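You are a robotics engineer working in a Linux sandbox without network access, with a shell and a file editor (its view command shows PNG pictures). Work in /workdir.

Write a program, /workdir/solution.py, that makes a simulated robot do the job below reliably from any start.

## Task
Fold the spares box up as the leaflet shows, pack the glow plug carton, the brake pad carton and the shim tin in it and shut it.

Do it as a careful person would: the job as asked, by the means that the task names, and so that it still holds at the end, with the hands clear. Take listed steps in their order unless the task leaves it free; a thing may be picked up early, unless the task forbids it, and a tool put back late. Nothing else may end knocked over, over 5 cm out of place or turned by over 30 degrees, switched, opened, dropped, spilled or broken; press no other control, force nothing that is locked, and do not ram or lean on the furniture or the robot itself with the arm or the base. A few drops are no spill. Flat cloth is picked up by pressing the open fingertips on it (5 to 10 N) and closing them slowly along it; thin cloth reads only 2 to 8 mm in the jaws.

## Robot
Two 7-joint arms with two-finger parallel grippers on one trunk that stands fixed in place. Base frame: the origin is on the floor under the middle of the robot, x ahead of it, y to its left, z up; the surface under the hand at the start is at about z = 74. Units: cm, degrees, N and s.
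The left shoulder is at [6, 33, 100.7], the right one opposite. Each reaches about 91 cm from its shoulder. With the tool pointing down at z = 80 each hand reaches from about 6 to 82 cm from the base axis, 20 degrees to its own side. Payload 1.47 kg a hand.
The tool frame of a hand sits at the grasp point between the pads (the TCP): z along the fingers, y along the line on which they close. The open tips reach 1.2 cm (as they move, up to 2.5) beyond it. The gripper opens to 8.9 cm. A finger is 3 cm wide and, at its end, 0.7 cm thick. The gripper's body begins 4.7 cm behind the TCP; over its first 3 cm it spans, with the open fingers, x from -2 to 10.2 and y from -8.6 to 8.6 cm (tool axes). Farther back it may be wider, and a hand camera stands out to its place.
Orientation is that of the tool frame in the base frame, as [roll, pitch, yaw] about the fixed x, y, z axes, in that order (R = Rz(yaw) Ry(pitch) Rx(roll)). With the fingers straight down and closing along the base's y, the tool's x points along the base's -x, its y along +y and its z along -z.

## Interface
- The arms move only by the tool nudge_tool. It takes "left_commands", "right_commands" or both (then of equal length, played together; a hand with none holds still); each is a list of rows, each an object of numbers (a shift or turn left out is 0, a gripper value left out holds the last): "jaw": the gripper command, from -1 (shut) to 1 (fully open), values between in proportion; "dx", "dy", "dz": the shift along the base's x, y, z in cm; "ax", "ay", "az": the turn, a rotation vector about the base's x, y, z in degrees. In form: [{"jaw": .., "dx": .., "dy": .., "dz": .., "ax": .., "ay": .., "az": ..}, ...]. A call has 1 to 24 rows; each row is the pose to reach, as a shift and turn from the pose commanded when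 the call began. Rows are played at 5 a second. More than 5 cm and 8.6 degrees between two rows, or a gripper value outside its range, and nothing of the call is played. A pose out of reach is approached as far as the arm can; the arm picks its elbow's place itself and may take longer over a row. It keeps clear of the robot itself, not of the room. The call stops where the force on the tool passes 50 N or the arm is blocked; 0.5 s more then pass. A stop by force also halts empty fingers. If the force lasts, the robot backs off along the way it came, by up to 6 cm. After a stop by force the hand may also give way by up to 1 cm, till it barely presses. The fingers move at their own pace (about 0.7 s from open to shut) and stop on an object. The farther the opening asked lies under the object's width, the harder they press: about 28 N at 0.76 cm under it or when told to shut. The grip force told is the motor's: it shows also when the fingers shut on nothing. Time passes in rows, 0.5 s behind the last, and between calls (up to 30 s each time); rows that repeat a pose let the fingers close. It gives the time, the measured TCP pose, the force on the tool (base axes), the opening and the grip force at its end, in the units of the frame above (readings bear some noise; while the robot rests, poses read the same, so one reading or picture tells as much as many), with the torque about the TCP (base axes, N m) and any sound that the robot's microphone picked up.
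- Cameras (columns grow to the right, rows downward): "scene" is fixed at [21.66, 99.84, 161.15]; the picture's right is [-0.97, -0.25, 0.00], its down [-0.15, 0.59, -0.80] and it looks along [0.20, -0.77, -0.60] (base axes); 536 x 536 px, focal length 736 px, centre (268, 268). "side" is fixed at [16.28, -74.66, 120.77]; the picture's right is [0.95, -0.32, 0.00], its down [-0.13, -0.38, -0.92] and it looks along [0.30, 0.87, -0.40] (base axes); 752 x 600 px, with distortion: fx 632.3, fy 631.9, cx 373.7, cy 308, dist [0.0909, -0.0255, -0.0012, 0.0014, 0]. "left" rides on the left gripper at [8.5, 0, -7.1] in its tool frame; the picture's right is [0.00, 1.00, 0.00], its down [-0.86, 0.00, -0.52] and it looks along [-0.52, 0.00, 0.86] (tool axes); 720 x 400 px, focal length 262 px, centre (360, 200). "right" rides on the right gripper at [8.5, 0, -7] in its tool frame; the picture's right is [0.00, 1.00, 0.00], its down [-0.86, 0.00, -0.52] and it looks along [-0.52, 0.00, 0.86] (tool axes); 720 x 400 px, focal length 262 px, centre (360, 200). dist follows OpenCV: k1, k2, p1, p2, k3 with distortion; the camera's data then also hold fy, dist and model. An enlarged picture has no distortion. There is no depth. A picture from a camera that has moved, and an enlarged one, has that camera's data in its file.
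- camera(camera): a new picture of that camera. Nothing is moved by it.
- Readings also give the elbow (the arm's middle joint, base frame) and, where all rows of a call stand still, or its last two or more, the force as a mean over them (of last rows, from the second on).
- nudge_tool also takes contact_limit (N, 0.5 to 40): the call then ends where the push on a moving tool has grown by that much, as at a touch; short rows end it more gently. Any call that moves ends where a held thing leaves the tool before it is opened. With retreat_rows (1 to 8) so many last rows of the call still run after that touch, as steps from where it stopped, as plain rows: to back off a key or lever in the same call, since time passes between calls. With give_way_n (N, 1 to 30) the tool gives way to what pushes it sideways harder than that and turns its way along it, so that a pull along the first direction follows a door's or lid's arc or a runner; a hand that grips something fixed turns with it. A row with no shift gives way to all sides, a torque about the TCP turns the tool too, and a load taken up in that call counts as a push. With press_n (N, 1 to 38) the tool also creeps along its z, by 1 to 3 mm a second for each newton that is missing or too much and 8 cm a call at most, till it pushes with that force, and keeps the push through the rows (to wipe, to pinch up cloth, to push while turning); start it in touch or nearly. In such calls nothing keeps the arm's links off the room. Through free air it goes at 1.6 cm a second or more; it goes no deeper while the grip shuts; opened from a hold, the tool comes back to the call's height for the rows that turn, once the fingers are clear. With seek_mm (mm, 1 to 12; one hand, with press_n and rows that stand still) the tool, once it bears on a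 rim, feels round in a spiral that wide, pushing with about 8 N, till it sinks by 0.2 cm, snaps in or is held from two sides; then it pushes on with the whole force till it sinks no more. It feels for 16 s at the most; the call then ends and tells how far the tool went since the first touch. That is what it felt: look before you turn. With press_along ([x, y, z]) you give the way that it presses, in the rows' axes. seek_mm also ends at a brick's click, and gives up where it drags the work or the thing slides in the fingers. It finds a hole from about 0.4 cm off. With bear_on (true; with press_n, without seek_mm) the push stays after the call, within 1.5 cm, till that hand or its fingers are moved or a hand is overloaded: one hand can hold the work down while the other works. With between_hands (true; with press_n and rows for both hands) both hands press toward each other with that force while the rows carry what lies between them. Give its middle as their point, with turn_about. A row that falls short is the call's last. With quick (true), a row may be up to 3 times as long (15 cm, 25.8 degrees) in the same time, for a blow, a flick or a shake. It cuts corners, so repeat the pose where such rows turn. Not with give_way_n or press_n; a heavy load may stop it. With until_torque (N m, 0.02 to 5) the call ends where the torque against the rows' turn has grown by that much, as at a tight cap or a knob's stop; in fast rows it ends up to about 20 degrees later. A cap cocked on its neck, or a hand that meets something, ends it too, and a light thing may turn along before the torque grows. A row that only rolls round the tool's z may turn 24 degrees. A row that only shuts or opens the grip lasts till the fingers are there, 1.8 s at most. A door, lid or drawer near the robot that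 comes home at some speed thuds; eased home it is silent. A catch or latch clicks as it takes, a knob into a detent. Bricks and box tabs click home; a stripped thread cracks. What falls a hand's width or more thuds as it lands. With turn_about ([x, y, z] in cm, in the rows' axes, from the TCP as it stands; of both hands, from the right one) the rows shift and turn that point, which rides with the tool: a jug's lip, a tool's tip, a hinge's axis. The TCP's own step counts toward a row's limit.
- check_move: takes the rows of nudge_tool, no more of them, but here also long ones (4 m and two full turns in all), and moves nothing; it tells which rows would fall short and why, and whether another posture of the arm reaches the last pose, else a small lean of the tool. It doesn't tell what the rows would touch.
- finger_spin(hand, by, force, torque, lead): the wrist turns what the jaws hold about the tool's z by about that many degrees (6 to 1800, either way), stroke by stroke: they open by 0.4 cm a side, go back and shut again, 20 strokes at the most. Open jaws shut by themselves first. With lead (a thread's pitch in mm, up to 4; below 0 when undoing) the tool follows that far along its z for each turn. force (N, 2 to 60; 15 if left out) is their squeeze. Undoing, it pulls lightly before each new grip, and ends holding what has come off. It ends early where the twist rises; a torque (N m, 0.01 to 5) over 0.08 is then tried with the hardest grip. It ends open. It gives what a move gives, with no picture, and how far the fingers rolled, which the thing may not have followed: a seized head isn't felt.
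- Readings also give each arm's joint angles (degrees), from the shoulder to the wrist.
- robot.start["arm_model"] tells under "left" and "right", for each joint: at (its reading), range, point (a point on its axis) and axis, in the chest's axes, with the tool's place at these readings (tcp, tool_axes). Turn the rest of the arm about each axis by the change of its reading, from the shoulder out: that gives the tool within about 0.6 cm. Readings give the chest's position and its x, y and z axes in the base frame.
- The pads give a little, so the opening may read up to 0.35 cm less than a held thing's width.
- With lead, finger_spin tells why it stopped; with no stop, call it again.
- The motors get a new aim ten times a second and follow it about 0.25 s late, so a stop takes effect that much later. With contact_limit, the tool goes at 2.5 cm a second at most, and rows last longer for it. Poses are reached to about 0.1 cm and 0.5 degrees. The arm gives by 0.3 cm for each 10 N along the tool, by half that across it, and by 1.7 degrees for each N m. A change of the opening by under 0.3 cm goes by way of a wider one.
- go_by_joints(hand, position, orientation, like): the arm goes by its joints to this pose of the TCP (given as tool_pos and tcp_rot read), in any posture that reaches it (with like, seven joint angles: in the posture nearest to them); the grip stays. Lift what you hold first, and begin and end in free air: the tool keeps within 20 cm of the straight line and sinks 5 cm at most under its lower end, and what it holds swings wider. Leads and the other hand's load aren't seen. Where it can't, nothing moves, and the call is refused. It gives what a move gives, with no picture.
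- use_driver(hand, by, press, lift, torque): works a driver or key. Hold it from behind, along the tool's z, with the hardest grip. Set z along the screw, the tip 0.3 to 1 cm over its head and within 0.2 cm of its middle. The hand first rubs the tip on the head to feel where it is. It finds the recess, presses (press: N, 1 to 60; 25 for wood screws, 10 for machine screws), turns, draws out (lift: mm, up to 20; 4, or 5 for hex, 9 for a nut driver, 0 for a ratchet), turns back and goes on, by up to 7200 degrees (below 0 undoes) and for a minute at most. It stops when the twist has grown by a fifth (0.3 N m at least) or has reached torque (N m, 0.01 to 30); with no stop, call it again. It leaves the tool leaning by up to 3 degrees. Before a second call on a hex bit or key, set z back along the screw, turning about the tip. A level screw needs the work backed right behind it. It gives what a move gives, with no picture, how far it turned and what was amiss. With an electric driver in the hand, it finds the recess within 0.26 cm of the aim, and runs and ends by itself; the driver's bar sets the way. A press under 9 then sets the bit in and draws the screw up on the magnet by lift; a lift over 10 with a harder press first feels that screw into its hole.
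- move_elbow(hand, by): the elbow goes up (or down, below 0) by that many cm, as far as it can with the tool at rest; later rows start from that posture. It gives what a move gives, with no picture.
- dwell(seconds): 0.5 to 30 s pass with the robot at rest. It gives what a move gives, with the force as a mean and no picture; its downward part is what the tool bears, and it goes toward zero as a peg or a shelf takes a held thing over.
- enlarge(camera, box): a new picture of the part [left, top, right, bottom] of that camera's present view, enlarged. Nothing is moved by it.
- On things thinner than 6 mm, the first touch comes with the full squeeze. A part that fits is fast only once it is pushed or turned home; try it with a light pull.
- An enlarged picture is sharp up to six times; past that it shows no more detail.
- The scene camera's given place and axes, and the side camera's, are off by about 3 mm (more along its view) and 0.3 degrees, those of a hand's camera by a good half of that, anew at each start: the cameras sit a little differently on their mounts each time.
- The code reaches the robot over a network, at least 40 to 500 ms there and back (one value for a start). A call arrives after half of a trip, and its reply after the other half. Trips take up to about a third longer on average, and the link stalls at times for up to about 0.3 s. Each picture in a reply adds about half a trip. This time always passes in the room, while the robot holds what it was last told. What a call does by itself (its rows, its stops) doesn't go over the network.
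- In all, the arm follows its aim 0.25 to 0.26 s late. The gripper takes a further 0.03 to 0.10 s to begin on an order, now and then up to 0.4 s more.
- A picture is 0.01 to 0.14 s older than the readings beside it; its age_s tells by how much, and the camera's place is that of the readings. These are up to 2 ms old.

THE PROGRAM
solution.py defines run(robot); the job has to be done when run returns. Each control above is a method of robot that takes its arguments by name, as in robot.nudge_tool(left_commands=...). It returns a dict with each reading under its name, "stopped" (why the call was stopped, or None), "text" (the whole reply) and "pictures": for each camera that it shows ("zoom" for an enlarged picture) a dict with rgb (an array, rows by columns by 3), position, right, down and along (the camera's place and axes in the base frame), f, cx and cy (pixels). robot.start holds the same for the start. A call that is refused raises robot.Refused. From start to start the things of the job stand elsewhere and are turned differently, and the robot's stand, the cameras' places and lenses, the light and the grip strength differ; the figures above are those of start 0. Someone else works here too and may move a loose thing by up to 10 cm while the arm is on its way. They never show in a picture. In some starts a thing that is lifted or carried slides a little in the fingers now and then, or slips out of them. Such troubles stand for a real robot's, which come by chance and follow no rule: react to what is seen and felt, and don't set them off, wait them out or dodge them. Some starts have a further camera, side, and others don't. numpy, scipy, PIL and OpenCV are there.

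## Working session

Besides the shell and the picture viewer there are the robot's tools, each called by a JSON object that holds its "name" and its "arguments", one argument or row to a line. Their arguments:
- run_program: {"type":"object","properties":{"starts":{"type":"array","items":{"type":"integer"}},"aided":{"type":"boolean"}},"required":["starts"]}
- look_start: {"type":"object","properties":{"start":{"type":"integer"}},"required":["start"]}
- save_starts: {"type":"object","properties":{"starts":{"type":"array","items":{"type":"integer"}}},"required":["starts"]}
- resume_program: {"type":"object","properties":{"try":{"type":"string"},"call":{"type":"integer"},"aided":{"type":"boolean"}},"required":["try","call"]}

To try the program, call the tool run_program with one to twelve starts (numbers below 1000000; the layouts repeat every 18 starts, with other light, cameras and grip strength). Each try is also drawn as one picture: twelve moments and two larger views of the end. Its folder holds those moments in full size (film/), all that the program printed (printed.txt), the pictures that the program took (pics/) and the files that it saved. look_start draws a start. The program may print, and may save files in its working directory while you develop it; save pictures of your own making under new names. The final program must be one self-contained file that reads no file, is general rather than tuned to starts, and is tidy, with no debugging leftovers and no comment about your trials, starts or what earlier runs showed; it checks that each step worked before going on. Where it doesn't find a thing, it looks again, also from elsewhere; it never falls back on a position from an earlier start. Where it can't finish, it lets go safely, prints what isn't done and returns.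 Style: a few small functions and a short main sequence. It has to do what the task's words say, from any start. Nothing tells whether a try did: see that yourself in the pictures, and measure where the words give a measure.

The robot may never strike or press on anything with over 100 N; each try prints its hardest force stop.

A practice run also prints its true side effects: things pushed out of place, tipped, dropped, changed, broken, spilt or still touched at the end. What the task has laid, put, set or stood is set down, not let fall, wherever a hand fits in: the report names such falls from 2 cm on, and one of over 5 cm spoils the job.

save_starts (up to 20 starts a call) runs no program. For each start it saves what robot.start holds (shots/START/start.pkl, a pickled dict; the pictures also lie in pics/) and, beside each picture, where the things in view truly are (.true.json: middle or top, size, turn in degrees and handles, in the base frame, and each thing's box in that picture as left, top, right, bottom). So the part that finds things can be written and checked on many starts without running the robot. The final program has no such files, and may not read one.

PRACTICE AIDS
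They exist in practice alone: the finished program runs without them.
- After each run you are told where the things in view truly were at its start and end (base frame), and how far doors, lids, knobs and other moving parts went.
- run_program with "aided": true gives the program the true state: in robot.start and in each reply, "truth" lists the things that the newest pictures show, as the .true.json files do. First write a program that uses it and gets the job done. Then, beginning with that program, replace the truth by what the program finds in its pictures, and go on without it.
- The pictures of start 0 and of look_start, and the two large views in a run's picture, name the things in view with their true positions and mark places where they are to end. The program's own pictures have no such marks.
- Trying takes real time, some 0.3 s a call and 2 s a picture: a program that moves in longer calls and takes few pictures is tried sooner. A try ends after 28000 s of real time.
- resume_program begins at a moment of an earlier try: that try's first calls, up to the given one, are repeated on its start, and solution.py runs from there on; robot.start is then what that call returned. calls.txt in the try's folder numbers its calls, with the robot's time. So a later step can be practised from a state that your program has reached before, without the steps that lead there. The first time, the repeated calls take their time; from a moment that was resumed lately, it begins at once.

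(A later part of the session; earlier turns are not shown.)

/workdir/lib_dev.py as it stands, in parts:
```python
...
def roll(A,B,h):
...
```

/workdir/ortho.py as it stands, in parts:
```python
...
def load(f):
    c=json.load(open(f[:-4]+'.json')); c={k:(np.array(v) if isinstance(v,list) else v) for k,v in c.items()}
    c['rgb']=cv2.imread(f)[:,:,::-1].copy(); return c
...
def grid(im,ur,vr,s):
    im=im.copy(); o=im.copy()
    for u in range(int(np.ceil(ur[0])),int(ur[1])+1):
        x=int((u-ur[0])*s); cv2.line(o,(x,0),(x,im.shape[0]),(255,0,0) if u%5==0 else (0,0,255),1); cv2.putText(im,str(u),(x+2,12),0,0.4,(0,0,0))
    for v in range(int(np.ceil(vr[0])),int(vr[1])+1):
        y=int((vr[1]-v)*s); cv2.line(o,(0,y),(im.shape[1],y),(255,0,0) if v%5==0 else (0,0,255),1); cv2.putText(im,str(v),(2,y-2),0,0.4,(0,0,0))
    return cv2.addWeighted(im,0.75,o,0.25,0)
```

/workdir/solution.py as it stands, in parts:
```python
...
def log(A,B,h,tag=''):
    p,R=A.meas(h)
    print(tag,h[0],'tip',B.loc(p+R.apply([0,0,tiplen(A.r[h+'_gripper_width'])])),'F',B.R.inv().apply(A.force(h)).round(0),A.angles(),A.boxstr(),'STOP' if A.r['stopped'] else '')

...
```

View /workdir/tmp/m.png

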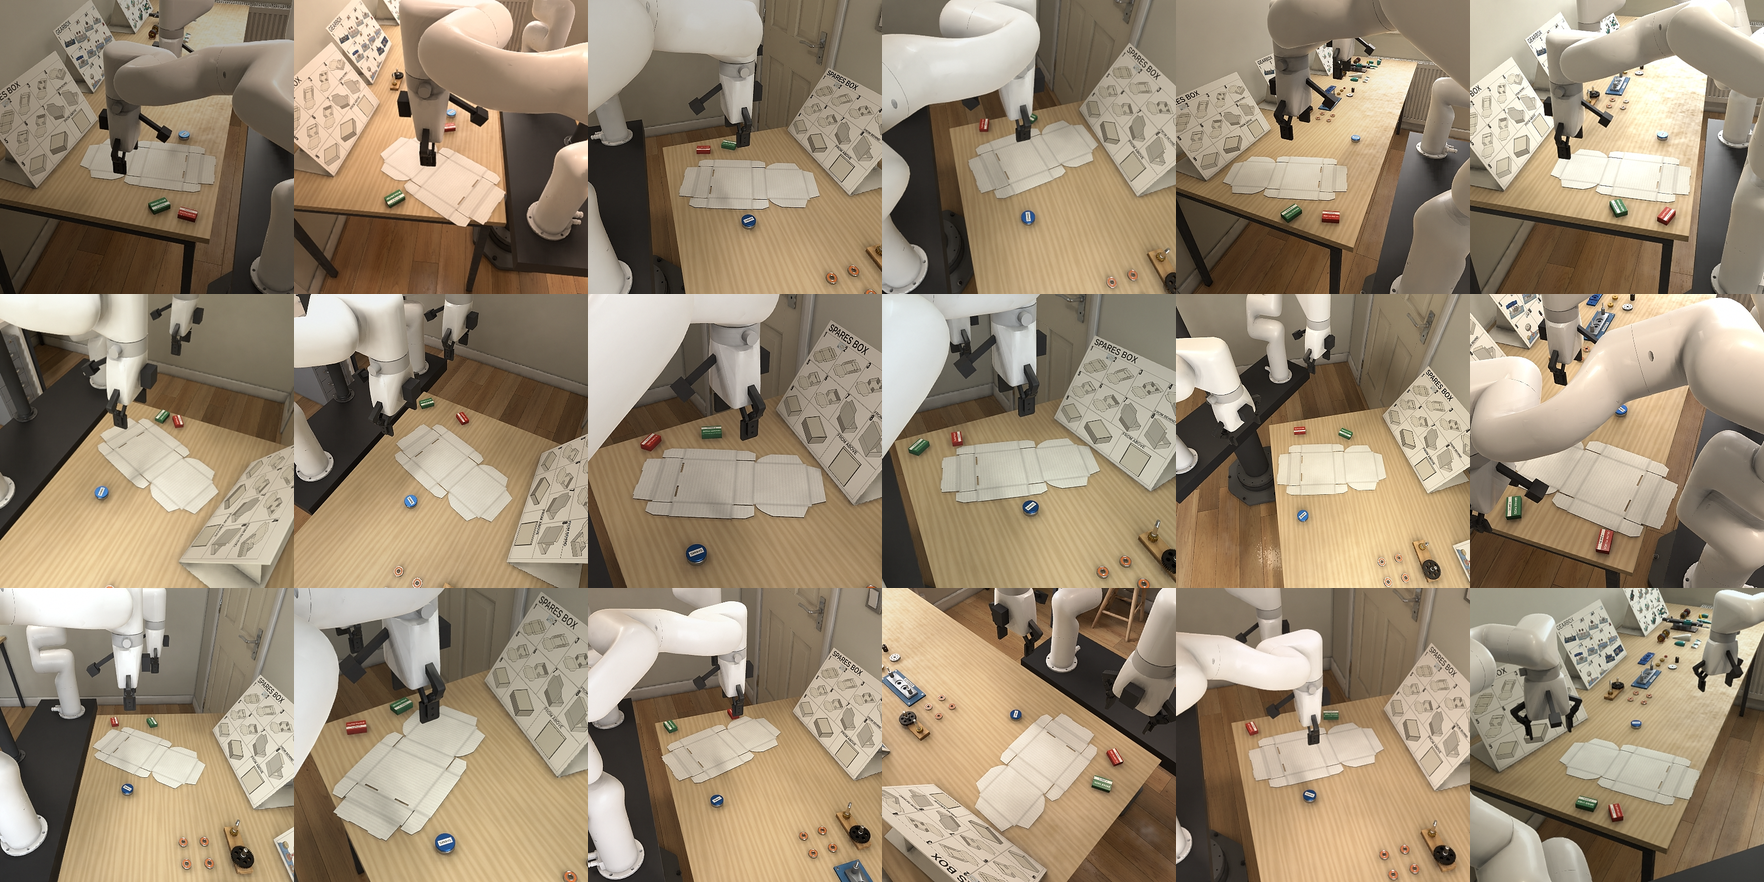

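```bash
cd /workdir
cat > tmp/chroma.py <<'EOF'
import pickle,numpy as np,cv2
rows=[]
for s in (0,1,5,8,11,13,17,35):
    st=pickle.load(open(f'shots/{s}/start.pkl','rb')); r=[]
    for c in ('left','right'):
        im=st['pictures'][c]['rgb']; f=cv2.GaussianBlur(im.astype(np.float32),(0,0),0.8)
        ch=np.log((f[...,2]+6)/(f[...,0]+6))
        g=np.clip((ch+1.0)*230,0,255).astype(np.uint8)
        r+=[im[...,::-1],cv2.applyColorMap(g,cv2.COLORMAP_JET)]
    rows.append(cv2.resize(np.hstack(r),None,fx=0.6,fy=0.6,interpolation=cv2.INTER_AREA))
cv2.imwrite('tmp/m.png',np.vstack(rows))
print({k:(v if k!='rgb' else v.shape) for k,v in st['pictures']['left'].items()})
print({k:(v if k!='rgb' else v.shape) for k,v in st['pictures']['side'].items()})
print(st['text'])
EOF
python3 tmp/chroma.py
```

```text
{'position': array([ 33.18,  20.03, 115.37]), 'right': array([ 7.e-04,  1.e+00, -5.e-04]), 'down': array([ 8.549e-01, -4.000e-04,  5.188e-01]), 'along': array([ 5.188e-01, -7.000e-04, -8.549e-01]), 'f': 261.6, 'cx': 360.0, 'cy': 200.0, 'age_s': 0.033, 'rgb': (400, 720, 3)}
{'position': array([-14.49,  33.16, 126.12]), 'right': array([-0.3958, -0.9183,  0.    ]), 'down': array([-0.4161,  0.1793, -0.8915]), 'along': array([ 0.8187, -0.3528, -0.4531]), 'f': 703.9, 'cx': 373.7, 'cy': 308.0, 'fy': 703.5, 'dist': array([ 0.0909, -0.0255, -0.0012,  0.0014,  0.    ]), 'model': 'radial', 'age_s': 0.047, 'rgb': (600, 752, 3)}
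time_s: 0.0
left_tool_pos: [41.72, 20.04, 108.16]
left_tcp_rot: [-180.0, 0.0, -180.0]
left_wrist_force: [0.4, 0.1, 0.6]
left_torque: [-0.04, 0.02, 0.02]
left_gripper_width: 8.87
left_gripper_force: 0.1
left_joint angles: [82.4, -31.8, -46.8, 116.3, -22.6, 87.0, -138.5]
left_elbow: [8.08, 45.76, 127.62]
right_tool_pos: [36.96, -12.93, 108.15]
right_tcp_rot: [-180.0, 0.0, -180.0]
right_wrist_force: [0.0, -0.2, 0.0]
right_torque: [0.0, -0.01, 0.02]
right_gripper_width: 8.87
right_gripper_force: 0.1
right_joint angles: [56.7, -22.7, -19.0, 119.1, -7.3, 82.5, -140.0]
right_elbow: [3.86, -39.43, 129.75]
chest position: [0.01, 0.0, 100.71]
chest axes: [[1.0, 0.0, 0.0], [0.0, 1.0, 0.0], [0.0, 0.0, 1.0]]
```

View /workdir/tmp/m.png

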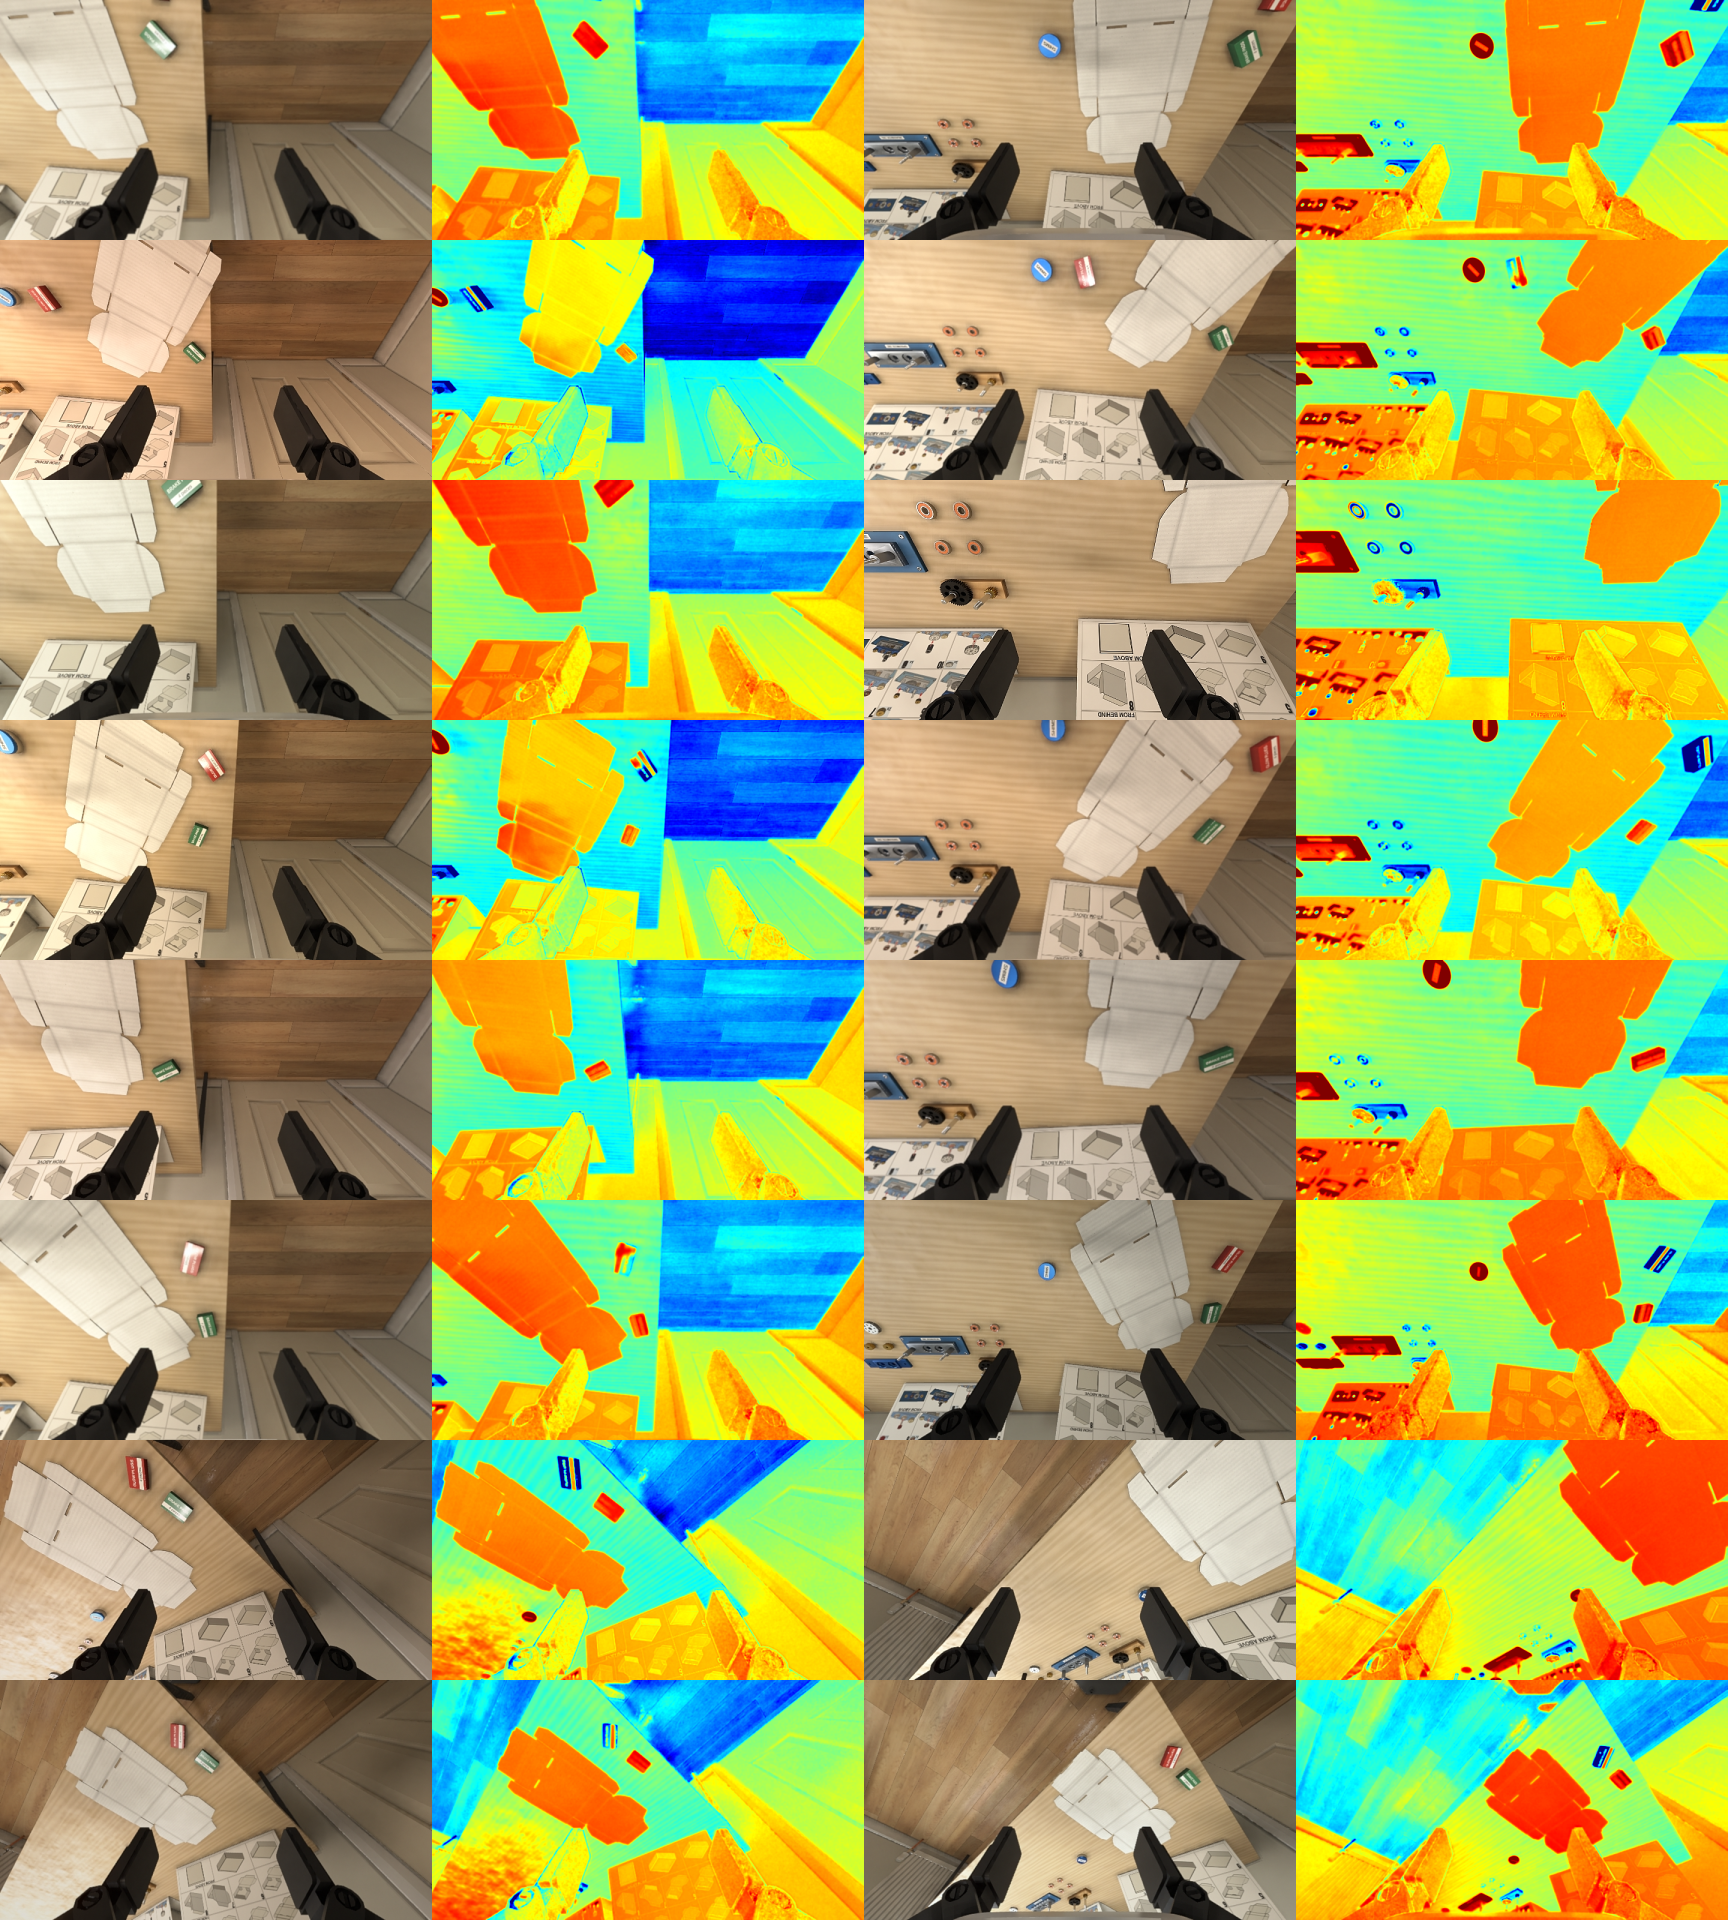

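```bash
mkdir -p /workdir/src && cd /workdir && cat > src/1_model.py <<'EOF'
"""Fold the spares box, pack the two cartons and the tin in it and shut it.

Lengths are in cm, angles in degrees, forces in N. The box frame has its origin
under the middle of the base, u toward the lid, v to the left and w up.
"""
import itertools

import cv2
import numpy as np
from scipy.optimize import least_squares
from scipy.spatial.transform import Rotation

HANDS = ("left", "right")
SIDE = {"left": 1, "right": -1}
OTHER = {"left": "right", "right": "left"}
UP = np.array([0.0, 0.0, 1.0])
TABLE = 74.0


class Failed(Exception):
    """A step that could not be done."""


def sin(a):
    return np.sin(np.radians(a))


def cos(a):
    return np.cos(np.radians(a))


def unit(v):
    return v / np.maximum(np.linalg.norm(v, axis=-1, keepdims=True), 1e-9)


def spin(vector):
    """The matrix of a rotation vector."""
    return cv2.Rodrigues(np.radians(np.array(vector, float)))[0]


def nearest(angle, to, period=360):
    return to + (angle - to + period / 2) % period - period / 2


# ---------------------------------------------------------------- the box

def mirrored(half):
    return half + [(u, -v) for u, v in reversed(half)]


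def blank_panels():
    """For each panel: its parent, the way out across its crease, and its outline in the flat blank."""
    panels = {
        "base": (None, (1, 0), mirrored([(-7.15, 7.6), (7.15, 7.6)])),
        "front": ("base", (-1, 0), mirrored([(-7.15, 7.75), (-11.45, 7.75)])),
        "top": ("front", (-1, 0), mirrored([(-11.45, 7.3), (-12.15, 7.3)])),
        "inner": ("top", (-1, 0), mirrored([(-12.15, 7.3), (-16.05, 7.0), (-16.05, 5.8), (-16.35, 5.8),
                                            (-16.35, 2.5), (-16.05, 2.5)])),
        "back": ("base", (1, 0), mirrored([(7.15, 7.65), (11.5, 7.65)])),
        "lid": ("back", (1, 0), mirrored([(11.5, 7.15), (24.6, 7.15)])),
        "flap": ("lid", (1, 0), mirrored([(24.6, 6.65), (28.05, 5.55)])),
    }
    for h, s in SIDE.items():
        for name, parent, out, outline in (
                ("side", "base", (0, s), [(-6.8, 7.6), (6.8, 7.6), (6.8, 11.85), (-6.8, 11.85)]),
                ("front ear", h + " side", (-1, 0),
                 [(-6.8, 7.85), (-6.8, 11.65), (-10.3, 11.65), (-12.25, 10.65), (-12.25, 7.85)]),
                ("back ear", h + " side", (1, 0), [(6.8, 7.85), (6.8, 11.65), (9.8, 11.65), (11.8, 10.65), (11.8, 7.85)]),
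                ("wing", "lid", (0, s),
                 [(12.05, 7.15), (12.7, 8.6), (14.0, 9.9), (15.8, 10.65), (22.6, 10.65), (23.9, 7.15)])):
            panels[f"{h} {name}"] = (parent, out, [(u, s * v) for u, v in outline])
    return {name: (parent, np.array([*out, 0.0]), np.array([(u, v, 0.15) for u, v in outline]))
            for name, (parent, out, outline) in panels.items()}


def outline_samples():
    """Points along all panel edges: the panel's number, the point, and the way out of the panel there."""
    rows = []
    for k, (_, _, outline) in enumerate(PANELS.values()):
        ahead = np.roll(outline, -1, axis=0)
        winding = np.sign(np.cross(outline, ahead)[:, 2].sum())
        for a, b in zip(outline, ahead):
            n = int(np.linalg.norm(b - a) / 0.55)
            rows += [(k, a + (b - a) * (i + 0.5) / n, winding * np.cross(unit(b - a), UP)) for i in range(n)]
    return [np.array(column) for column in zip(*rows)]


PANELS = blank_panels()
EDGE_PANEL, EDGE_POINT, EDGE_OUT = outline_samples()
PLACE = ("x", "y", "turn")


def panel_frames(state):
    """Rotation and shift that take each panel from the flat blank to the room."""
    frames = {}
    for name, (parent, out, outline) in PANELS.items():
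        if parent is None:
            frames[name] = spin(UP * state["turn"]), np.array([state["x"], state["y"], state["z"]])
        else:
            (R, t), fold = frames[parent], spin(np.array([out[1], -out[0], 0]) * state[name])
            frames[name] = R @ fold, t + R @ (outline[0] - fold @ outline[0])
    return [np.array(column) for column in zip(*frames.values())]


def edge_points(frames, eye, which):
    """These edge samples in the room, on the face of the card that the eye sees, and their ways out."""
    R, t = (part[EDGE_PANEL[which]] for part in frames)
    point = np.einsum("nij,nj->ni", R, EDGE_POINT[which]) + t
    normal = R[:, :, 2]
    face = np.sign(((eye - point) * normal).sum(1, keepdims=True))
    return point + 0.15 * face * normal, np.einsum("nij,nj->ni", R, EDGE_OUT[which])

EOF
cat > src/2_vision.py <<'EOF'

# ---------------------------------------------------------------- seeing

class View:
    """One picture with its camera. `fix` (shift, turn) corrects how the camera sits on its mount."""

    def __init__(self, picture, fix, spheres=()):
        self.rgb = cv2.GaussianBlur(picture["rgb"].astype(np.float32), (0, 0), 0.7)
        self.eye = np.array(picture["position"], float)
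        self.axes = np.array([picture[k] for k in ("right", "down", "along")], float)
        self.f, self.centre, self.fix = picture["f"], np.array([picture["cx"], picture["cy"]]) - 0.5, fix
        self.tint = np.log((self.rgb[..., 2] + 6) / (self.rgb[..., 0] + 6))
        dark = (self.rgb.max(2) < 0.33 * np.percentile(self.rgb.max(2), 85)).astype(np.uint8)
        hidden = cv2.dilate(cv2.morphologyEx(dark, cv2.MORPH_OPEN, np.ones((9, 9))), np.ones((9, 9)))
        for *middle, radius in spheres:
            shell = np.array(middle) + radius * unit(np.array(list(itertools.product((-1.0, -0.4, 0.4, 1.0), repeat=3))))
            shell = shell[(shell - self.eye) @ self.axes[2] > 1]
            if len(shell) > 2:
                cv2.fillConvexPoly(hidden, cv2.convexHull(self.project(shell).astype(np.int32)), 1)
        self.clear = 1 - hidden.astype(np.float32)

    def project(self, points):
        p = (points - self.eye) @ (spin(self.fix[3:]) @ self.axes).T + self.fix[:3]
        return self.centre + self.f * p[..., :2] / np.maximum(p[..., 2:], 0.5)

    def on_level(self, pixels, z):
        """Where the rays through these pixels meet the level z."""
        axes = spin(self.fix[3:]) @ self.axes
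        eye = self.eye - self.fix[:3] @ axes
        ray = np.c_[(pixels - self.centre) / self.f, np.ones(len(pixels))] @ axes
        return eye + ray * (z - eye[2]) / np.minimum(ray[:, 2:], -1e-3)

    def fill(self, polygons):
        mask = np.zeros(self.tint.shape, np.uint8)
        for polygon in polygons:
            cv2.fillPoly(mask, [np.round(self.project(polygon) * 16).astype(np.int32)], 1, shift=4)
        return mask

    def shape(self, frames):
        """The pixels that the box covers."""
        faces = [(outline + 0.15 * np.sign((self.eye - R @ outline[0] - t) @ R[:, 2]) * UP) @ R.T + t
                 for (_, _, outline), R, t in zip(PANELS.values(), *frames)]
        return cv2.morphologyEx(self.fill(faces), cv2.MORPH_CLOSE, np.ones((5, 5)))

    def rim(self, frames):
        """The edge samples on the box's outline in this picture: numbers, pixels and outward normals."""
        point, out = edge_points(frames, self.eye, slice(None))
        pixel = self.project(point)
        along = unit(self.project(point + 0.1 * np.cross(out, frames[0][EDGE_PANEL][:, :, 2])) - pixel)
        normal = along[:, ::-1] * [1, -1]
        normal *= np.sign(((self.project(point + 0.1 * out) - pixel) * normal).sum(1, keepdims=True))
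        gap = np.maximum(0.45 * self.f / np.linalg.norm(point - self.eye, axis=1, keepdims=True), 4)
        shape = self.shape(frames).astype(np.float32)
        cover = pick(shape, pixel[:, None] + normal[:, None] * np.stack([gap * 0 - 3, gap * 0 + 2, gap], 1))
        which = np.flatnonzero((cover[:, 0] > 0.9) & (cover[:, 1:].max(1) < 0.1))
        return which, pixel[which], normal[which]

    def learn_card(self, frames):
        """Set `white` (zero on wood, the card's brightness on card) and `card` (-1 wood, 1 card, 0 hidden)."""
        inside = self.tint[(self.shape(frames) > 0) & (self.clear > 0)]
        level = np.percentile(inside if len(inside) > 200 else self.tint, 65)
        self.white = self.rgb[..., 2] - np.exp(level - 0.4) * self.rgb[..., 0]
        self.card = np.clip((self.tint - level + 0.22) / 0.1, -1, 1) * self.clear


def pick(image, pixels):
    """Image values at a two-dimensional array of pixel places; zero outside the image."""
    if pixels.size == 0:
        return np.zeros(pixels.shape[:2], np.float32)
    return cv2.remap(image, pixels.astype(np.float32), None, cv2.INTER_LINEAR)


def find_edges(view, frames, reach):
    """Match the box's outline to card edges up to `reach` cm off it. Also gives the samples that are in sight."""
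    which, pixel, normal = view.rim(frames)
    span = int(max(3, reach * view.f / np.linalg.norm(frames[1][0] - view.eye)))
    line = pixel[:, None] + normal[:, None] * np.arange(-span - 3, span + 4)[None, :, None]
    white, card, clear = (pick(image, line) for image in (view.white, view.card, view.clear))
    step = white[:, 2:-4] - white[:, 4:-2]
    good = (card[:, :-6] > 0) & (white[:, 6:] < 0.45 * white[:, :-6]) & (np.minimum(clear[:, :-6], clear[:, 6:]) > 0.9)
    best = np.argmax(step * good * (1 - 0.5 * np.abs(np.linspace(-1, 1, 2 * span + 1))), axis=1)
    rows = np.arange(len(which))
    near = np.clip(best[:, None] + np.arange(-2, 3), 0, 2 * span)
    weight = np.maximum(step[rows[:, None], near], 1e-3) ** 2
    edge = pixel + normal * ((near * weight).sum(1) / weight.sum(1) - span)[:, None]
    found = good[rows, best]
    return which[found], edge[found], normal[found], which[clear[:, span:span + 7].min(1) > 0.9]


def fit(views, state, free, reaches=(1.2, 0.6, 0.3), fixes=()):
    """Fit the values in `free` (name: how unsure it is), and the cameras' `fixes`, to the outlines in the views."""
    start = np.array([state[k] for k in free] + [0.0] * 6 * len(fixes))
    spread = np.array([*free.values()] + [0.2] * 6 * len(fixes))
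    x = np.concatenate([start[:len(free)], *fixes])

    def frames_at(x):
        for fix, value in zip(fixes, x[len(free):].reshape(-1, 6)):
            fix[:] = value
        return panel_frames({**state, **dict(zip(free, x))})

    def residuals(x):
        frames = frames_at(x)
        misses = np.concatenate([((v.project(edge_points(frames, v.eye, which)[0]) - edge) * normal).sum(1)
                                 for v, (which, edge, normal, _) in zip(views, matches)])
        return np.r_[np.sign(misses) * np.sqrt(np.log1p((misses / soft) ** 2)) * soft, (x - start) / spread]

    for reach in reaches:
        frames, soft = frames_at(x), 4 * reach
        for view in views:
            view.learn_card(frames)
        matches = [find_edges(view, frames, reach) for view in views]
        x = least_squares(residuals, x, x_scale=spread, max_nfev=12).x
    frames_at(x)
    return {**state, **dict(zip(free, x))}


def agreement(views, state, panels=PANELS):
    """The share of these panels' outline that lies on card edges, of what is in sight."""
    frames, wanted = panel_frames(state), np.isin(list(PANELS), list(panels))[EDGE_PANEL]
    matches = [find_edges(view, frames, 0.25) for view in views]
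    return sum(wanted[m[0]].sum() for m in matches) / max(sum(wanted[m[3]].sum() for m in matches), 12)


def search_place(views, state, shift, turn):
    """The best match of the box's outline within `shift` cm and `turn` degrees, on a coarse grid."""
    frames, middle = panel_frames(state), np.array([state["x"], state["y"], 0])
    steps = np.arange(-shift, shift + 0.1, 1.25)
    shifts = np.array([(dx, dy, 0) for dx in steps for dy in steps], np.float32)
    turns = np.arange(-turn, turn + 0.1, 3.0)
    score = np.zeros((len(turns), len(shifts)))
    for view in views:
        high = View.__new__(View)
        high.__dict__.update(view.__dict__, centre=view.centre + np.subtract(view.centre, view.project(frames[1][0])))
        point, out = edge_points(frames, view.eye, high.rim(frames)[0][::3])
        for k, angle in enumerate(turns):
            inner, outer = (view.project((point + way * out - middle) @ spin(UP * angle).T + middle + shifts[:, None])
                            for way in (-0.9, 0.9))
            contrast = np.clip(pick(view.tint, inner) - pick(view.tint, outer), -0.3, 0.3)
            score[k] += (contrast * pick(view.clear, inner) * pick(view.clear, outer)).sum(1)
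    k, i = np.unravel_index(score.argmax(), score.shape)
    return {**state, "x": state["x"] + shifts[i, 0], "y": state["y"] + shifts[i, 1], "turn": state["turn"] + turns[k]}


def search_folds(views, state, choices):
    """Of all combinations of these fold angles, the one that covers most card and least wood."""
    def score(trial):
        frames = panel_frames(trial)
        return sum((view.card * view.shape(frames)).sum() for view in views)

    for view in views:
        view.learn_card(panel_frames(state))
    return max(({**state, **dict(zip(choices, angles))} for angles in itertools.product(*choices.values())), key=score)

EOF
cat > tmp/vt.py <<'EOF'
import pickle,json,glob,time,sys
exec(open('src/1_model.py').read()+open('src/2_vision.py').read())
def truth(s):
    T={}
    for f in glob.glob(f'shots/{s}/pics/*.true.json'):
        d=json.load(open(f)); d=d if isinstance(d,list) else d.get('things',d)
        for t in d: T[t['name']]=t
    return T
if __name__=='__main__':
  for s in list(range(20))+[28,35,53]:
    st=pickle.load(open(f'shots/{s}/start.pkl','rb')); b=truth(s)['spares box']
    t0=time.time()
    V=[View(st['pictures'][c],np.zeros(6)) for c in ('left','right','scene')]
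    S={**{k:0. for k in PANELS},'x':45.,'y':5.,'z':74.,'turn':0.}
    S=search_place(V,S,30,75); t1=time.time()
    e0=np.array([S['x']-b['centre'][0],S['y']-b['centre'][1],S['turn']-b['yaw']-90])
    S=fit(V,S,{'x':3,'y':3,'turn':5},(2,1.2,0.6))
    e=np.array([S['x']-b['centre'][0],S['y']-b['centre'][1],S['turn']-b['yaw']-90])
    print(s,e0.round(1),e.round(2),'agree',[round(agreement([v],S),2) for v in V],f'{t1-t0:.1f}s {time.time()-t1:.1f}s')
EOF
python3 tmp/vt.py
```

```text
0 [ 0.5 -0.8  2. ] [-0.17 -0.3   0.09] agree [np.float64(0.98), np.float64(1.0), np.float64(0.97)] 3.9s 0.1s
1 [ 0.7 -0.5  1. ] [ 0.1  -0.02 -0.53] agree [np.float64(1.0), np.float64(1.0), np.float64(0.99)] 3.5s 0.1s
2 [-0.2 -0.8  2. ] [ 0.23 -0.03  0.24] agree [np.float64(1.0), np.float64(0.99), np.float64(0.99)] 2.7s 0.1s
3 [ 0.  -0.2  1. ] [ 0.12  0.06 -0.48] agree [np.float64(1.0), np.float64(1.0), np.float64(1.0)] 3.3s 0.1s
4 [0.4 0.8 0. ] [-0.23  0.01 -0.25] agree [np.float64(1.0), np.float64(1.0), np.float64(0.99)] 3.3s 0.1s
5 [-0.3  0.9 -2. ] [-0.02  0.37 -0.06] agree [np.float64(1.0), np.float64(0.89), np.float64(0.98)] 2.8s 0.1s
6 [-0.1  0.4 -1. ] [-0.16  0.01 -0.55] agree [np.float64(0.88), np.float64(1.0), np.float64(0.99)] 3.6s 0.1s
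7 [-0.1 -0.4  1. ] [-0.1  -0.15  0.08] agree [np.float64(1.01), np.float64(1.0), np.float64(1.0)] 3.3s 0.1s
8 [ 0. -1.  2.] [-0.01 -0.42  0.27] agree [np.float64(1.01), np.float64(1.0), np.float64(1.0)] 3.2s 0.1s
9 [-0.3  0.4 -1. ] [ 0.21 -0.01  0.38] agree [np.float64(0.97), np.float64(0.95), np.float64(1.0)] 3.6s 0.1s
10 [0.2 0.  1. ] [ 0.09 -0.4   0.46] agree [np.float64(1.01), np.float64(1.01), np.float64(1.03)] 3.4s 0.1s
11 [ 0.5 -0.2  0. ] [ 0.1  -0.48  0.68] agree [np.float64(0.99), np.float64(1.0), np.float64(0.76)] 3.2s 0.1s
12 [-0.1  0.5  1. ] [ 0.04  0.08 -0.05] agree [np.float64(1.0), np.float64(1.01), np.float64(0.99)] 3.2s 0.1s
13 [-0.2 -0.8  0. ] [ 0.02 -0.23 -0.3 ] agree [np.float64(1.01), np.float64(1.01), np.float64(1.0)] 3.7s 0.1s
14 [ 0.8 -0.5  2. ] [ 0.28  0.05 -0.2 ] agree [np.float64(0.99), np.float64(1.01), np.float64(1.02)] 3.9s 0.1s
15 [ 0.3 -0.4  1. ] [-0.14 -0.16  0.31] agree [np.float64(1.0), np.float64(1.01), np.float64(1.0)] 4.1s 0.1s
16 [-0.2 -0.1  2. ] [ 0.18  0.12 -0.08] agree [np.float64(1.0), np.float64(1.01), np.float64(0.98)] 4.1s 0.1s
17 [-0.2 -0.6  1. ] [ 0.11 -0.27 -0.1 ] agree [np.float64(1.0), np.float64(0.91), np.float64(1.0)] 3.7s 0.1s
18 [ 0.5  0.5 -1. ] [ 0.09 -0.09 -0.49] agree [np.float64(0.99), np.float64(0.99), np.float64(0.91)] 4.1s 0.1s
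19 [ 0.7  0.7 -2. ] [-0.03  0.13 -0.6 ] agree [np.float64(0.86), np.float64(1.0), np.float64(0.99)] 4.5s 0.1s
28 [0.2 0.  1. ] [-0.11 -0.34  0.43] agree [np.float64(1.0), np.float64(1.01), np.float64(1.02)] 4.2s 0.1s
35 [-0.2 -0.6  1. ] [ 0.06 -0.19 -0.17] agree [np.float64(1.03), np.float64(1.01), np.float64(1.0)] 4.6s 0.1s
53 [-0.2  0.7  1. ] [0.07 0.14 0.04] agree [np.float64(1.0), np.float64(1.0), np.float64(1.0)] 4.4s 0.1s
```

```bash
cd /workdir && cat > tmp/vt2.py <<'EOF'
exec(open('tmp/vt.py').read().split("if __name__")[0])
acc=[[] for _ in EDGE_PANEL]
for s in list(range(20))+[28,35,53]:
    st=pickle.load(open(f'shots/{s}/start.pkl','rb')); b=truth(s)['spares box']
    V=[View(st['pictures'][c],np.zeros(6)) for c in ('left','right')]
    S={**{k:0. for k in PANELS},'x':b['centre'][0],'y':b['centre'][1],'z':74.,'turn':b['yaw']+90}
    S=fit(V,S,{'x':.05,'y':.05,'turn':.4},(1.2,0.6,0.6),fixes=[v.fix for v in V])
    print(s,V[0].fix.round(2),V[1].fix.round(2))
    fr=panel_frames(S)
    for v in V:
        w,e,n,_=find_edges(v,fr,0.8)
        P=v.on_level(e,74.3); p,o=edge_points(fr,v.eye,w)
        for i,d in zip(w,((P-p)*o).sum(1)): acc[i].append(d)
names=list(PANELS); last=None
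for i,a in enumerate(acc):
    if len(a)<3: continue
    key=(EDGE_PANEL[i],tuple(EDGE_OUT[i].round(2)[:2]))
    if key!=last: print(); print(names[key[0]],EDGE_POINT[i][:2].round(1),np.array(key[1]),end=': ')
    last=key; print(f'{np.median(a)*100:.0f}',end=' ')
EOF
python3 tmp/vt2.py
```

```text
0 [ 0.36  0.22 -0.14 -0.14 -0.15 -0.08] [-0.32 -0.05 -0.08  0.23 -0.09 -0.14]
1 [ 0.12  0.11 -0.51 -0.08 -0.11  0.08] [-0.15  0.25 -0.25 -0.05  0.1   0.11]
2 [ 0.19  0.02 -0.15 -0.06 -0.07 -0.12] [ 0.1   0.16 -0.18 -0.01 -0.02  0.  ]
3 [ 0.15  0.27 -0.42 -0.   -0.08  0.06] [-0.1   0.22 -0.8  -0.03  0.1  -0.02]
4 [ 0.11  0.14 -0.73 -0.06 -0.   -0.01] [-0.28  0.01 -0.69  0.15 -0.01  0.09]
5 [ 0.26  0.14 -0.11  0.02  0.03  0.02] [-0.16  0.29 -0.78 -0.1   0.2  -0.02]
6 [ 0.29  0.09 -0.68  0.15 -0.21  0.03] [-0.16  0.28 -0.37  0.09  0.01  0.09]
7 [ 0.18  0.08 -0.59  0.01 -0.13 -0.01] [-0.14  0.17 -0.63 -0.04  0.01 -0.09]
8 [ 0.05  0.07 -0.42  0.13 -0.13 -0.03] [-0.28  0.25 -0.3   0.03 -0.07 -0.01]
9 [ 0.42 -0.   -0.65  0.04  0.   -0.08] [-0.23  0.1  -0.64  0.03  0.01 -0.03]
10 [ 0.16  0.03 -0.69 -0.01 -0.01  0.06] [-0.46  0.11 -0.45 -0.19 -0.15 -0.01]
11 [ 0.35  0.31 -0.41 -0.02 -0.31 -0.01] [-0.2   0.13 -0.39  0.07  0.08 -0.14]
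12 [ 0.21  0.16 -0.15  0.06 -0.09  0.07] [-0.18  0.15 -0.27 -0.08  0.03 -0.12]
13 [ 0.28  0.15 -0.22 -0.16 -0.13  0.02] [-0.22  0.14 -0.67  0.01  0.01 -0.03]
14 [ 0.22  0.15 -0.25 -0.04 -0.08  0.02] [-0.05  0.2  -0.24  0.07  0.07  0.09]
15 [ 0.11  0.04 -0.44  0.08  0.    0.  ] [-0.32  0.2  -0.5  -0.01 -0.04 -0.05]
16 [ 0.09  0.19  0.02 -0.12  0.14  0.08] [-0.13  0.14 -0.25  0.05 -0.02 -0.04]
17 [ 0.23  0.31 -0.38 -0.13 -0.17  0.02] [-0.25  0.1  -0.47 -0.08  0.18 -0.16]
18 [ 0.2   0.15 -0.34 -0.08 -0.28 -0.06] [-0.14  0.33 -0.48 -0.03  0.1   0.02]
19 [ 0.05  0.34 -0.56  0.02 -0.2   0.04] [-0.01  0.06 -0.33 -0.02  0.03 -0.1 ]
28 [-0.    0.07 -0.72 -0.   -0.08 -0.02] [-0.36 -0.03 -0.7  -0.05 -0.01  0.01]
35 [ 0.32  0.16 -0.63 -0.03  0.03 -0.02] [-0.34  0.1  -0.1  -0.13 -0.1   0.13]
53 [ 0.29 -0.01 -0.3   0.02  0.03 -0.06] [-0.22  0.07 -0.37 -0.2   0.11  0.18]

inner [-12.4   7.3] [-0.08  1.  ]: 1 1 2 3 1 2 2 
inner [-16.    6.7] [-1.  0.]: 2 3 1 1 2 2 1 3 2 2 2 2 2 2 1 3 -0 1 1 1 -0 2 1 
inner [-15.8  -7. ] [-0.08 -1.  ]: 3 2 2 1 2 1 2 
lid [24.3  7.2] [-0.  1.]: 4 
lid [24.6  6.9] [ 1. -0.]: 2 1 
lid [24.3 -7.2] [-0. -1.]: 5 
flap [24.9  6.6] [0.3  0.95]: 4 2 2 0 -1 -4 
flap [28.   5.3] [ 1. -0.]: -2 -1 -0 0 1 0 0 -0 0 1 1 0 0 0 -1 1 1 0 -0 -2 
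flap [27.8 -5.6] [ 0.3  -0.95]: -4 -1 0 1 2 3 
left side [ 6.5 11.8] [0. 1.]: -1 0 0 1 1 0 0 1 1 2 0 0 0 0 1 0 -0 0 -0 1 -0 -0 -0 -1 
left front ear [-7.1 11.6] [0. 1.]: 1 1 1 1 1 1 
left front ear [-10.6  11.5] [-0.46  0.89]: 1 1 2 
left front ear [-12.2  10.4] [-1.  0.]: 2 2 2 2 1 
left back ear [ 7.1 11.6] [-0.  1.]: 2 2 3 2 2 
left back ear [10.  11.5] [0.45 0.89]: 2 1 1 1 
left back ear [11.8 10.4] [ 1. -0.]: -1 0 0 -1 -2 
left wing [12.5  8.2] [-0.91  0.41]: 11 
left wing [12.9  8.8] [-0.71  0.71]: 1 -4 -18 
left wing [14.3 10. ] [-0.38  0.92]: -16 -10 -6 
left wing [16.1 10.6] [-0.  1.]: -3 -2 -3 -2 -1 -2 -2 -2 -1 -2 -2 -4 
left wing [22.7 10.4] [0.94 0.35]: -3 -0 2 3 3 6 
right side [  6.5 -11.8] [-0. -1.]: -1 0 1 1 1 1 1 1 0 0 1 0 1 0 -0 0 0 0 1 0 1 -0 0 -0 
right front ear [ -7.1 -11.6] [-0. -1.]: 0 1 1 1 1 1 
right front ear [-10.6 -11.5] [-0.46 -0.89]: 1 2 3 
right front ear [-12.2 -10.4] [-1. -0.]: 0 1 1 1 1 
right back ear [  7.1 -11.6] [ 0. -1.]: 2 2 2 2 2 
right back ear [ 10.  -11.5] [ 0.45 -0.89]: 2 2 2 2 
right back ear [ 11.8 -10.4] [1. 0.]: -2 -2 -2 -2 -3 
right wing [12.5 -8.2] [-0.91 -0.41]: 12 
right wing [12.9 -8.8] [-0.71 -0.71]: 0 -4 -16 
right wing [ 14.3 -10. ] [-0.38 -0.92]: -17 -10 -5 
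right wing [ 16.1 -10.6] [ 0. -1.]: -3 -2 -2 -3 -2 -2 -3 -2 -3 -3 -2 -3 
right wing [ 22.7 -10.4] [ 0.94 -0.35]: -1 0 1 3 4 6 
```

```bash
cd /workdir && cat > tmp/vt3.py <<'EOF'
exec(open('tmp/vt.py').read().split("if __name__")[0])
acc=[[] for _ in EDGE_PANEL]; C={}
for s in list(range(20))+[28,35,53]:
    st=pickle.load(open(f'shots/{s}/start.pkl','rb')); T=truth(s); b=T['spares box']
    a=b['yaw']+90
    if 'spares box lid' in T:
        d=np.subtract(T['spares box lid']['centre'],T.get('spares box inner wall',b)['centre']); a=np.degrees(np.arctan2(d[1],d[0]))
    for k,t in T.items():
        if k.startswith('spares') and 'centre' in t: C.setdefault(k,[]).append(np.r_[spin(-UP*a)@np.subtract(t['centre'],b['centre']),t.get('size',[0,0,0])])
    V=[View(st['pictures'][c],np.zeros(6)) for c in ('left','right')]
    S={**{k:0. for k in PANELS},'x':b['centre'][0],'y':b['centre'][1],'z':74.,'turn':a}
    fr=panel_frames(S)
    for v in V:
        v.learn_card(fr); w,e,n,_=find_edges(v,fr,1.0)
        P=v.on_level(e,74.3); p,o=edge_points(fr,v.eye,w)
        for i,d in zip(w,((P-p)*o).sum(1)): acc[i].append(d)
for k,c in C.items(): print(k,np.mean(c,0).round(2))
names=list(PANELS); G={}
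for i,a in enumerate(acc): G.setdefault((names[EDGE_PANEL[i]],*map(float,EDGE_OUT[i].round(1)[:2])),[]).extend(a)
for k,a in G.items():
    if len(a)>30: print(k,round(np.mean(a),2),end='; ')
EOF
python3 tmp/vt3.py; python3 -c "
import json;print(json.load(open('/workdir/shots/0/pics/000_right.true.json')))" | head -c 1500
```

```text
spares box [ 0.   0.   0.  15.3 14.3  0.3]
spares box right side [ 0.01 -9.82  0.    0.    0.    0.  ]
spares box right back ear [ 9.26 -9.77  0.    0.    0.    0.  ]
spares box right front ear [-9.51 -9.81  0.    0.    0.    0.  ]
spares box back wall [9.32 0.03 0.   0.   0.   0.  ]
spares box front wall [-9.35 -0.01  0.    0.    0.    0.  ]
spares box wall top [-1.183e+01  1.000e-02  0.000e+00  0.000e+00  0.000e+00  0.000e+00]
spares box right lid wing [18.4  -8.79  0.    0.    0.    0.  ]
spares box inner wall [-1.426e+01 -1.000e-02  0.000e+00  0.000e+00  0.000e+00  0.000e+00]
spares box lid [18.12  0.    0.    0.    0.    0.  ]
spares box left side [-0.01  9.83  0.    0.    0.    0.  ]
spares box left back ear [9.25 9.82 0.   0.   0.   0.  ]
spares box left front ear [-9.56  9.79  0.    0.    0.    0.  ]
spares box lid flap [26.43  0.04  0.    0.    0.    0.  ]
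spares box left lid wing [18.38  8.84  0.    0.    0.    0.  ]
('inner', -0.1, 1.0) -0.0; ('inner', -1.0, 0.0) 0.27; ('inner', -0.1, -1.0) 0.24; ('lid', 1.0, -0.0) 0.36; ('lid', -0.0, -1.0) 0.26; ('flap', 0.3, 1.0) 0.14; ('flap', 1.0, -0.0) 0.35; ('flap', 0.3, -1.0) 0.22; ('left side', 0.0, 1.0) 0.06; ('left front ear', 0.0, 1.0) 0.07; ('left front ear', -0.5, 0.9) 0.12; ('left front ear', -1.0, 0.0) 0.2; ('left back ear', -0.0, 1.0) 0.09; ('left back ear', 0.4, 0.9) 0.11; ('left back ear', 1.0, -0.0) 0.1; ('left wing', -0.7, 0.7) -0.13; ('left wing', -0.4, 0.9) -0.15; ('left wing', -0.0, 1.0) 0.05; ('left wing', 0.9, 0.3) 0.29; ('right side', -0.0, -1.0) 0.24; ('right front ear', -0.0, -1.0) 0.26; ('right front ear', -0.5, -0.9) 0.31; ('right front ear', -1.0, -0.0) 0.13; ('right back ear', 0.0, -1.0) 0.25; ('right back ear', 0.4, -0.9) 0.26; ('right back ear', 1.0, 0.0) 0.11; ('right wing', -0.7, -0.7) -0.04; ('right wing', -0.4, -0.9) -0.03; ('right wing', 0.0, -1.0) 0.15; ('right wing', 0.9, -0.3) 0.34; {'time_s': 0.0, 'things': [{'name': 'spares box', 'centre': [42.0, -3.0, 74.1], 'size': [15.3, 14.3, 0.3], 'yaw': -86.0, 'tilt': 0, 'foot_top_z': [74.0, 74.3], 'box': [388, 29, 535, 163]}, {'name': 'glow plug carton', 'centre': [30.9, 18.3, 74.9], 'size': [5.2, 3.2, 1.8], 'yaw': -6.0, 'tilt': 0, 'foot_top_z': [74.0, 75.8], 'box': [655, 0, 713, 20]}, {'name': 'spares box inside', 'top': [42.2, -3.0, 74.3], 'size': [12.6, 10.6], 'yaw': -86.0}, {'name': 'brake pad carton', 'centre': [39.6, 17.0, 74.9], 'size': [5.6, 3.6, 1.8], 'yaw': -138.0, 'tilt': 0, 'foot_top_z': [74.0, 75.8], 'box': [604, 50, 665, 114]}, {'name': 'shim tin', 'centre': [38.9, -19.8, 74.9], 'size': [4.1, 4.1, 1.8], 'yaw': -121.0, 'tilt': 0, 'foot_top_z': [74.0, 75.8], 'box': [291, 56, 329, 97]}, {'name':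 'spares box right side', 'centre': [42.7, -12.8, 74.1], 'moves': 'turns', 'axis': [-1.0, -0.07, 0.0], 'pivot': [42.6, -10.6, 74.1], 'now': 0.0, 'shut_open': [90.0, 0.0], 'box': [350, 43, 390, 164]}, {'name': 'spares box right back ear', 'centre': [52.0, -12.1, 74.1], 'handles': [[53.7, -11.6, 74.1]], 'moves': 'turns', 'axis': [0.07, -1.0, 0.0], 'pivot': [49.5, -12.4, 74.1], 'now': 0.0, 'shut_open': [90.0, 0.0], 'box': [360, 161, 388, 195]}, {'name': 'spares box right front ear', 'centre': [33.2, -13.4, 74.1], 'handles': [[31.1, -13.2, 74.1]], 'moves': 'turns', 'axis': [-0.07, 1.0, 0.0], 'pivot': [35.9, -13.3, 74.1], 'now': -0.0, 'shut_open': [90.0, 0.0], 'box': [348, 0, 386, 47]}, {'name': 'spares box back wal
```

```bash
cd /workdir && cat > tmp/vt4.py <<'EOF'
exec(open('tmp/vt.py').read().split("if __name__")[0])
C={}
for s in range(18):
    T=truth(s); b=T['spares box']
    P=np.array([t['centre'] for k,t in T.items() if k in ('spares box','spares box lid','spares box inner wall','spares box wall top','spares box lid flap','spares box back wall','spares box front wall')])
    o=P.mean(0); d=np.linalg.svd(P-o)[2][0]; a=nearest(np.degrees(np.arctan2(d[1],d[0])),b['yaw']+90,180)
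    for k,t in T.items():
        if 'pivot' in t: C.setdefault(k,[]).append(np.r_[(spin(-UP*a)@np.subtract(t['pivot'],b['centre']))[:2],(spin(-UP*a)@np.subtract(t['centre'],b['centre']))[:2]])
for k,c in C.items(): print(k,len(c),np.mean(c,0).round(2))
EOF
python3 tmp/vt4.py
```

```text
spares box right side 16 [-0.   -7.63 -0.01 -9.81]
spares box right back ear 15 [ 6.83 -9.86  9.25 -9.78]
spares box right front ear 14 [-6.82 -9.87 -9.54 -9.79]
spares box back wall 18 [7.17 0.01 9.31 0.02]
spares box front wall 16 [-7.17  0.01 -9.35  0.01]
spares box wall top 16 [-11.46   0.02 -11.84   0.03]
spares box right lid wing 11 [18.14 -7.17 18.39 -8.81]
spares box inner wall 14 [-1.214e+01  2.000e-02 -1.426e+01  1.000e-02]
spares box lid 13 [1.145e+01 2.000e-02 1.812e+01 1.000e-02]
spares box left side 18 [-0.02  7.66 -0.    9.83]
spares box left back ear 17 [6.81 9.89 9.26 9.81]
spares box left front ear 13 [-6.82  9.88 -9.55  9.8 ]
spares box lid flap 3 [ 2.473e+01 -2.000e-02  2.644e+01  1.000e-02]
spares box left lid wing 9 [18.13  7.19 18.39  8.8 ]
```

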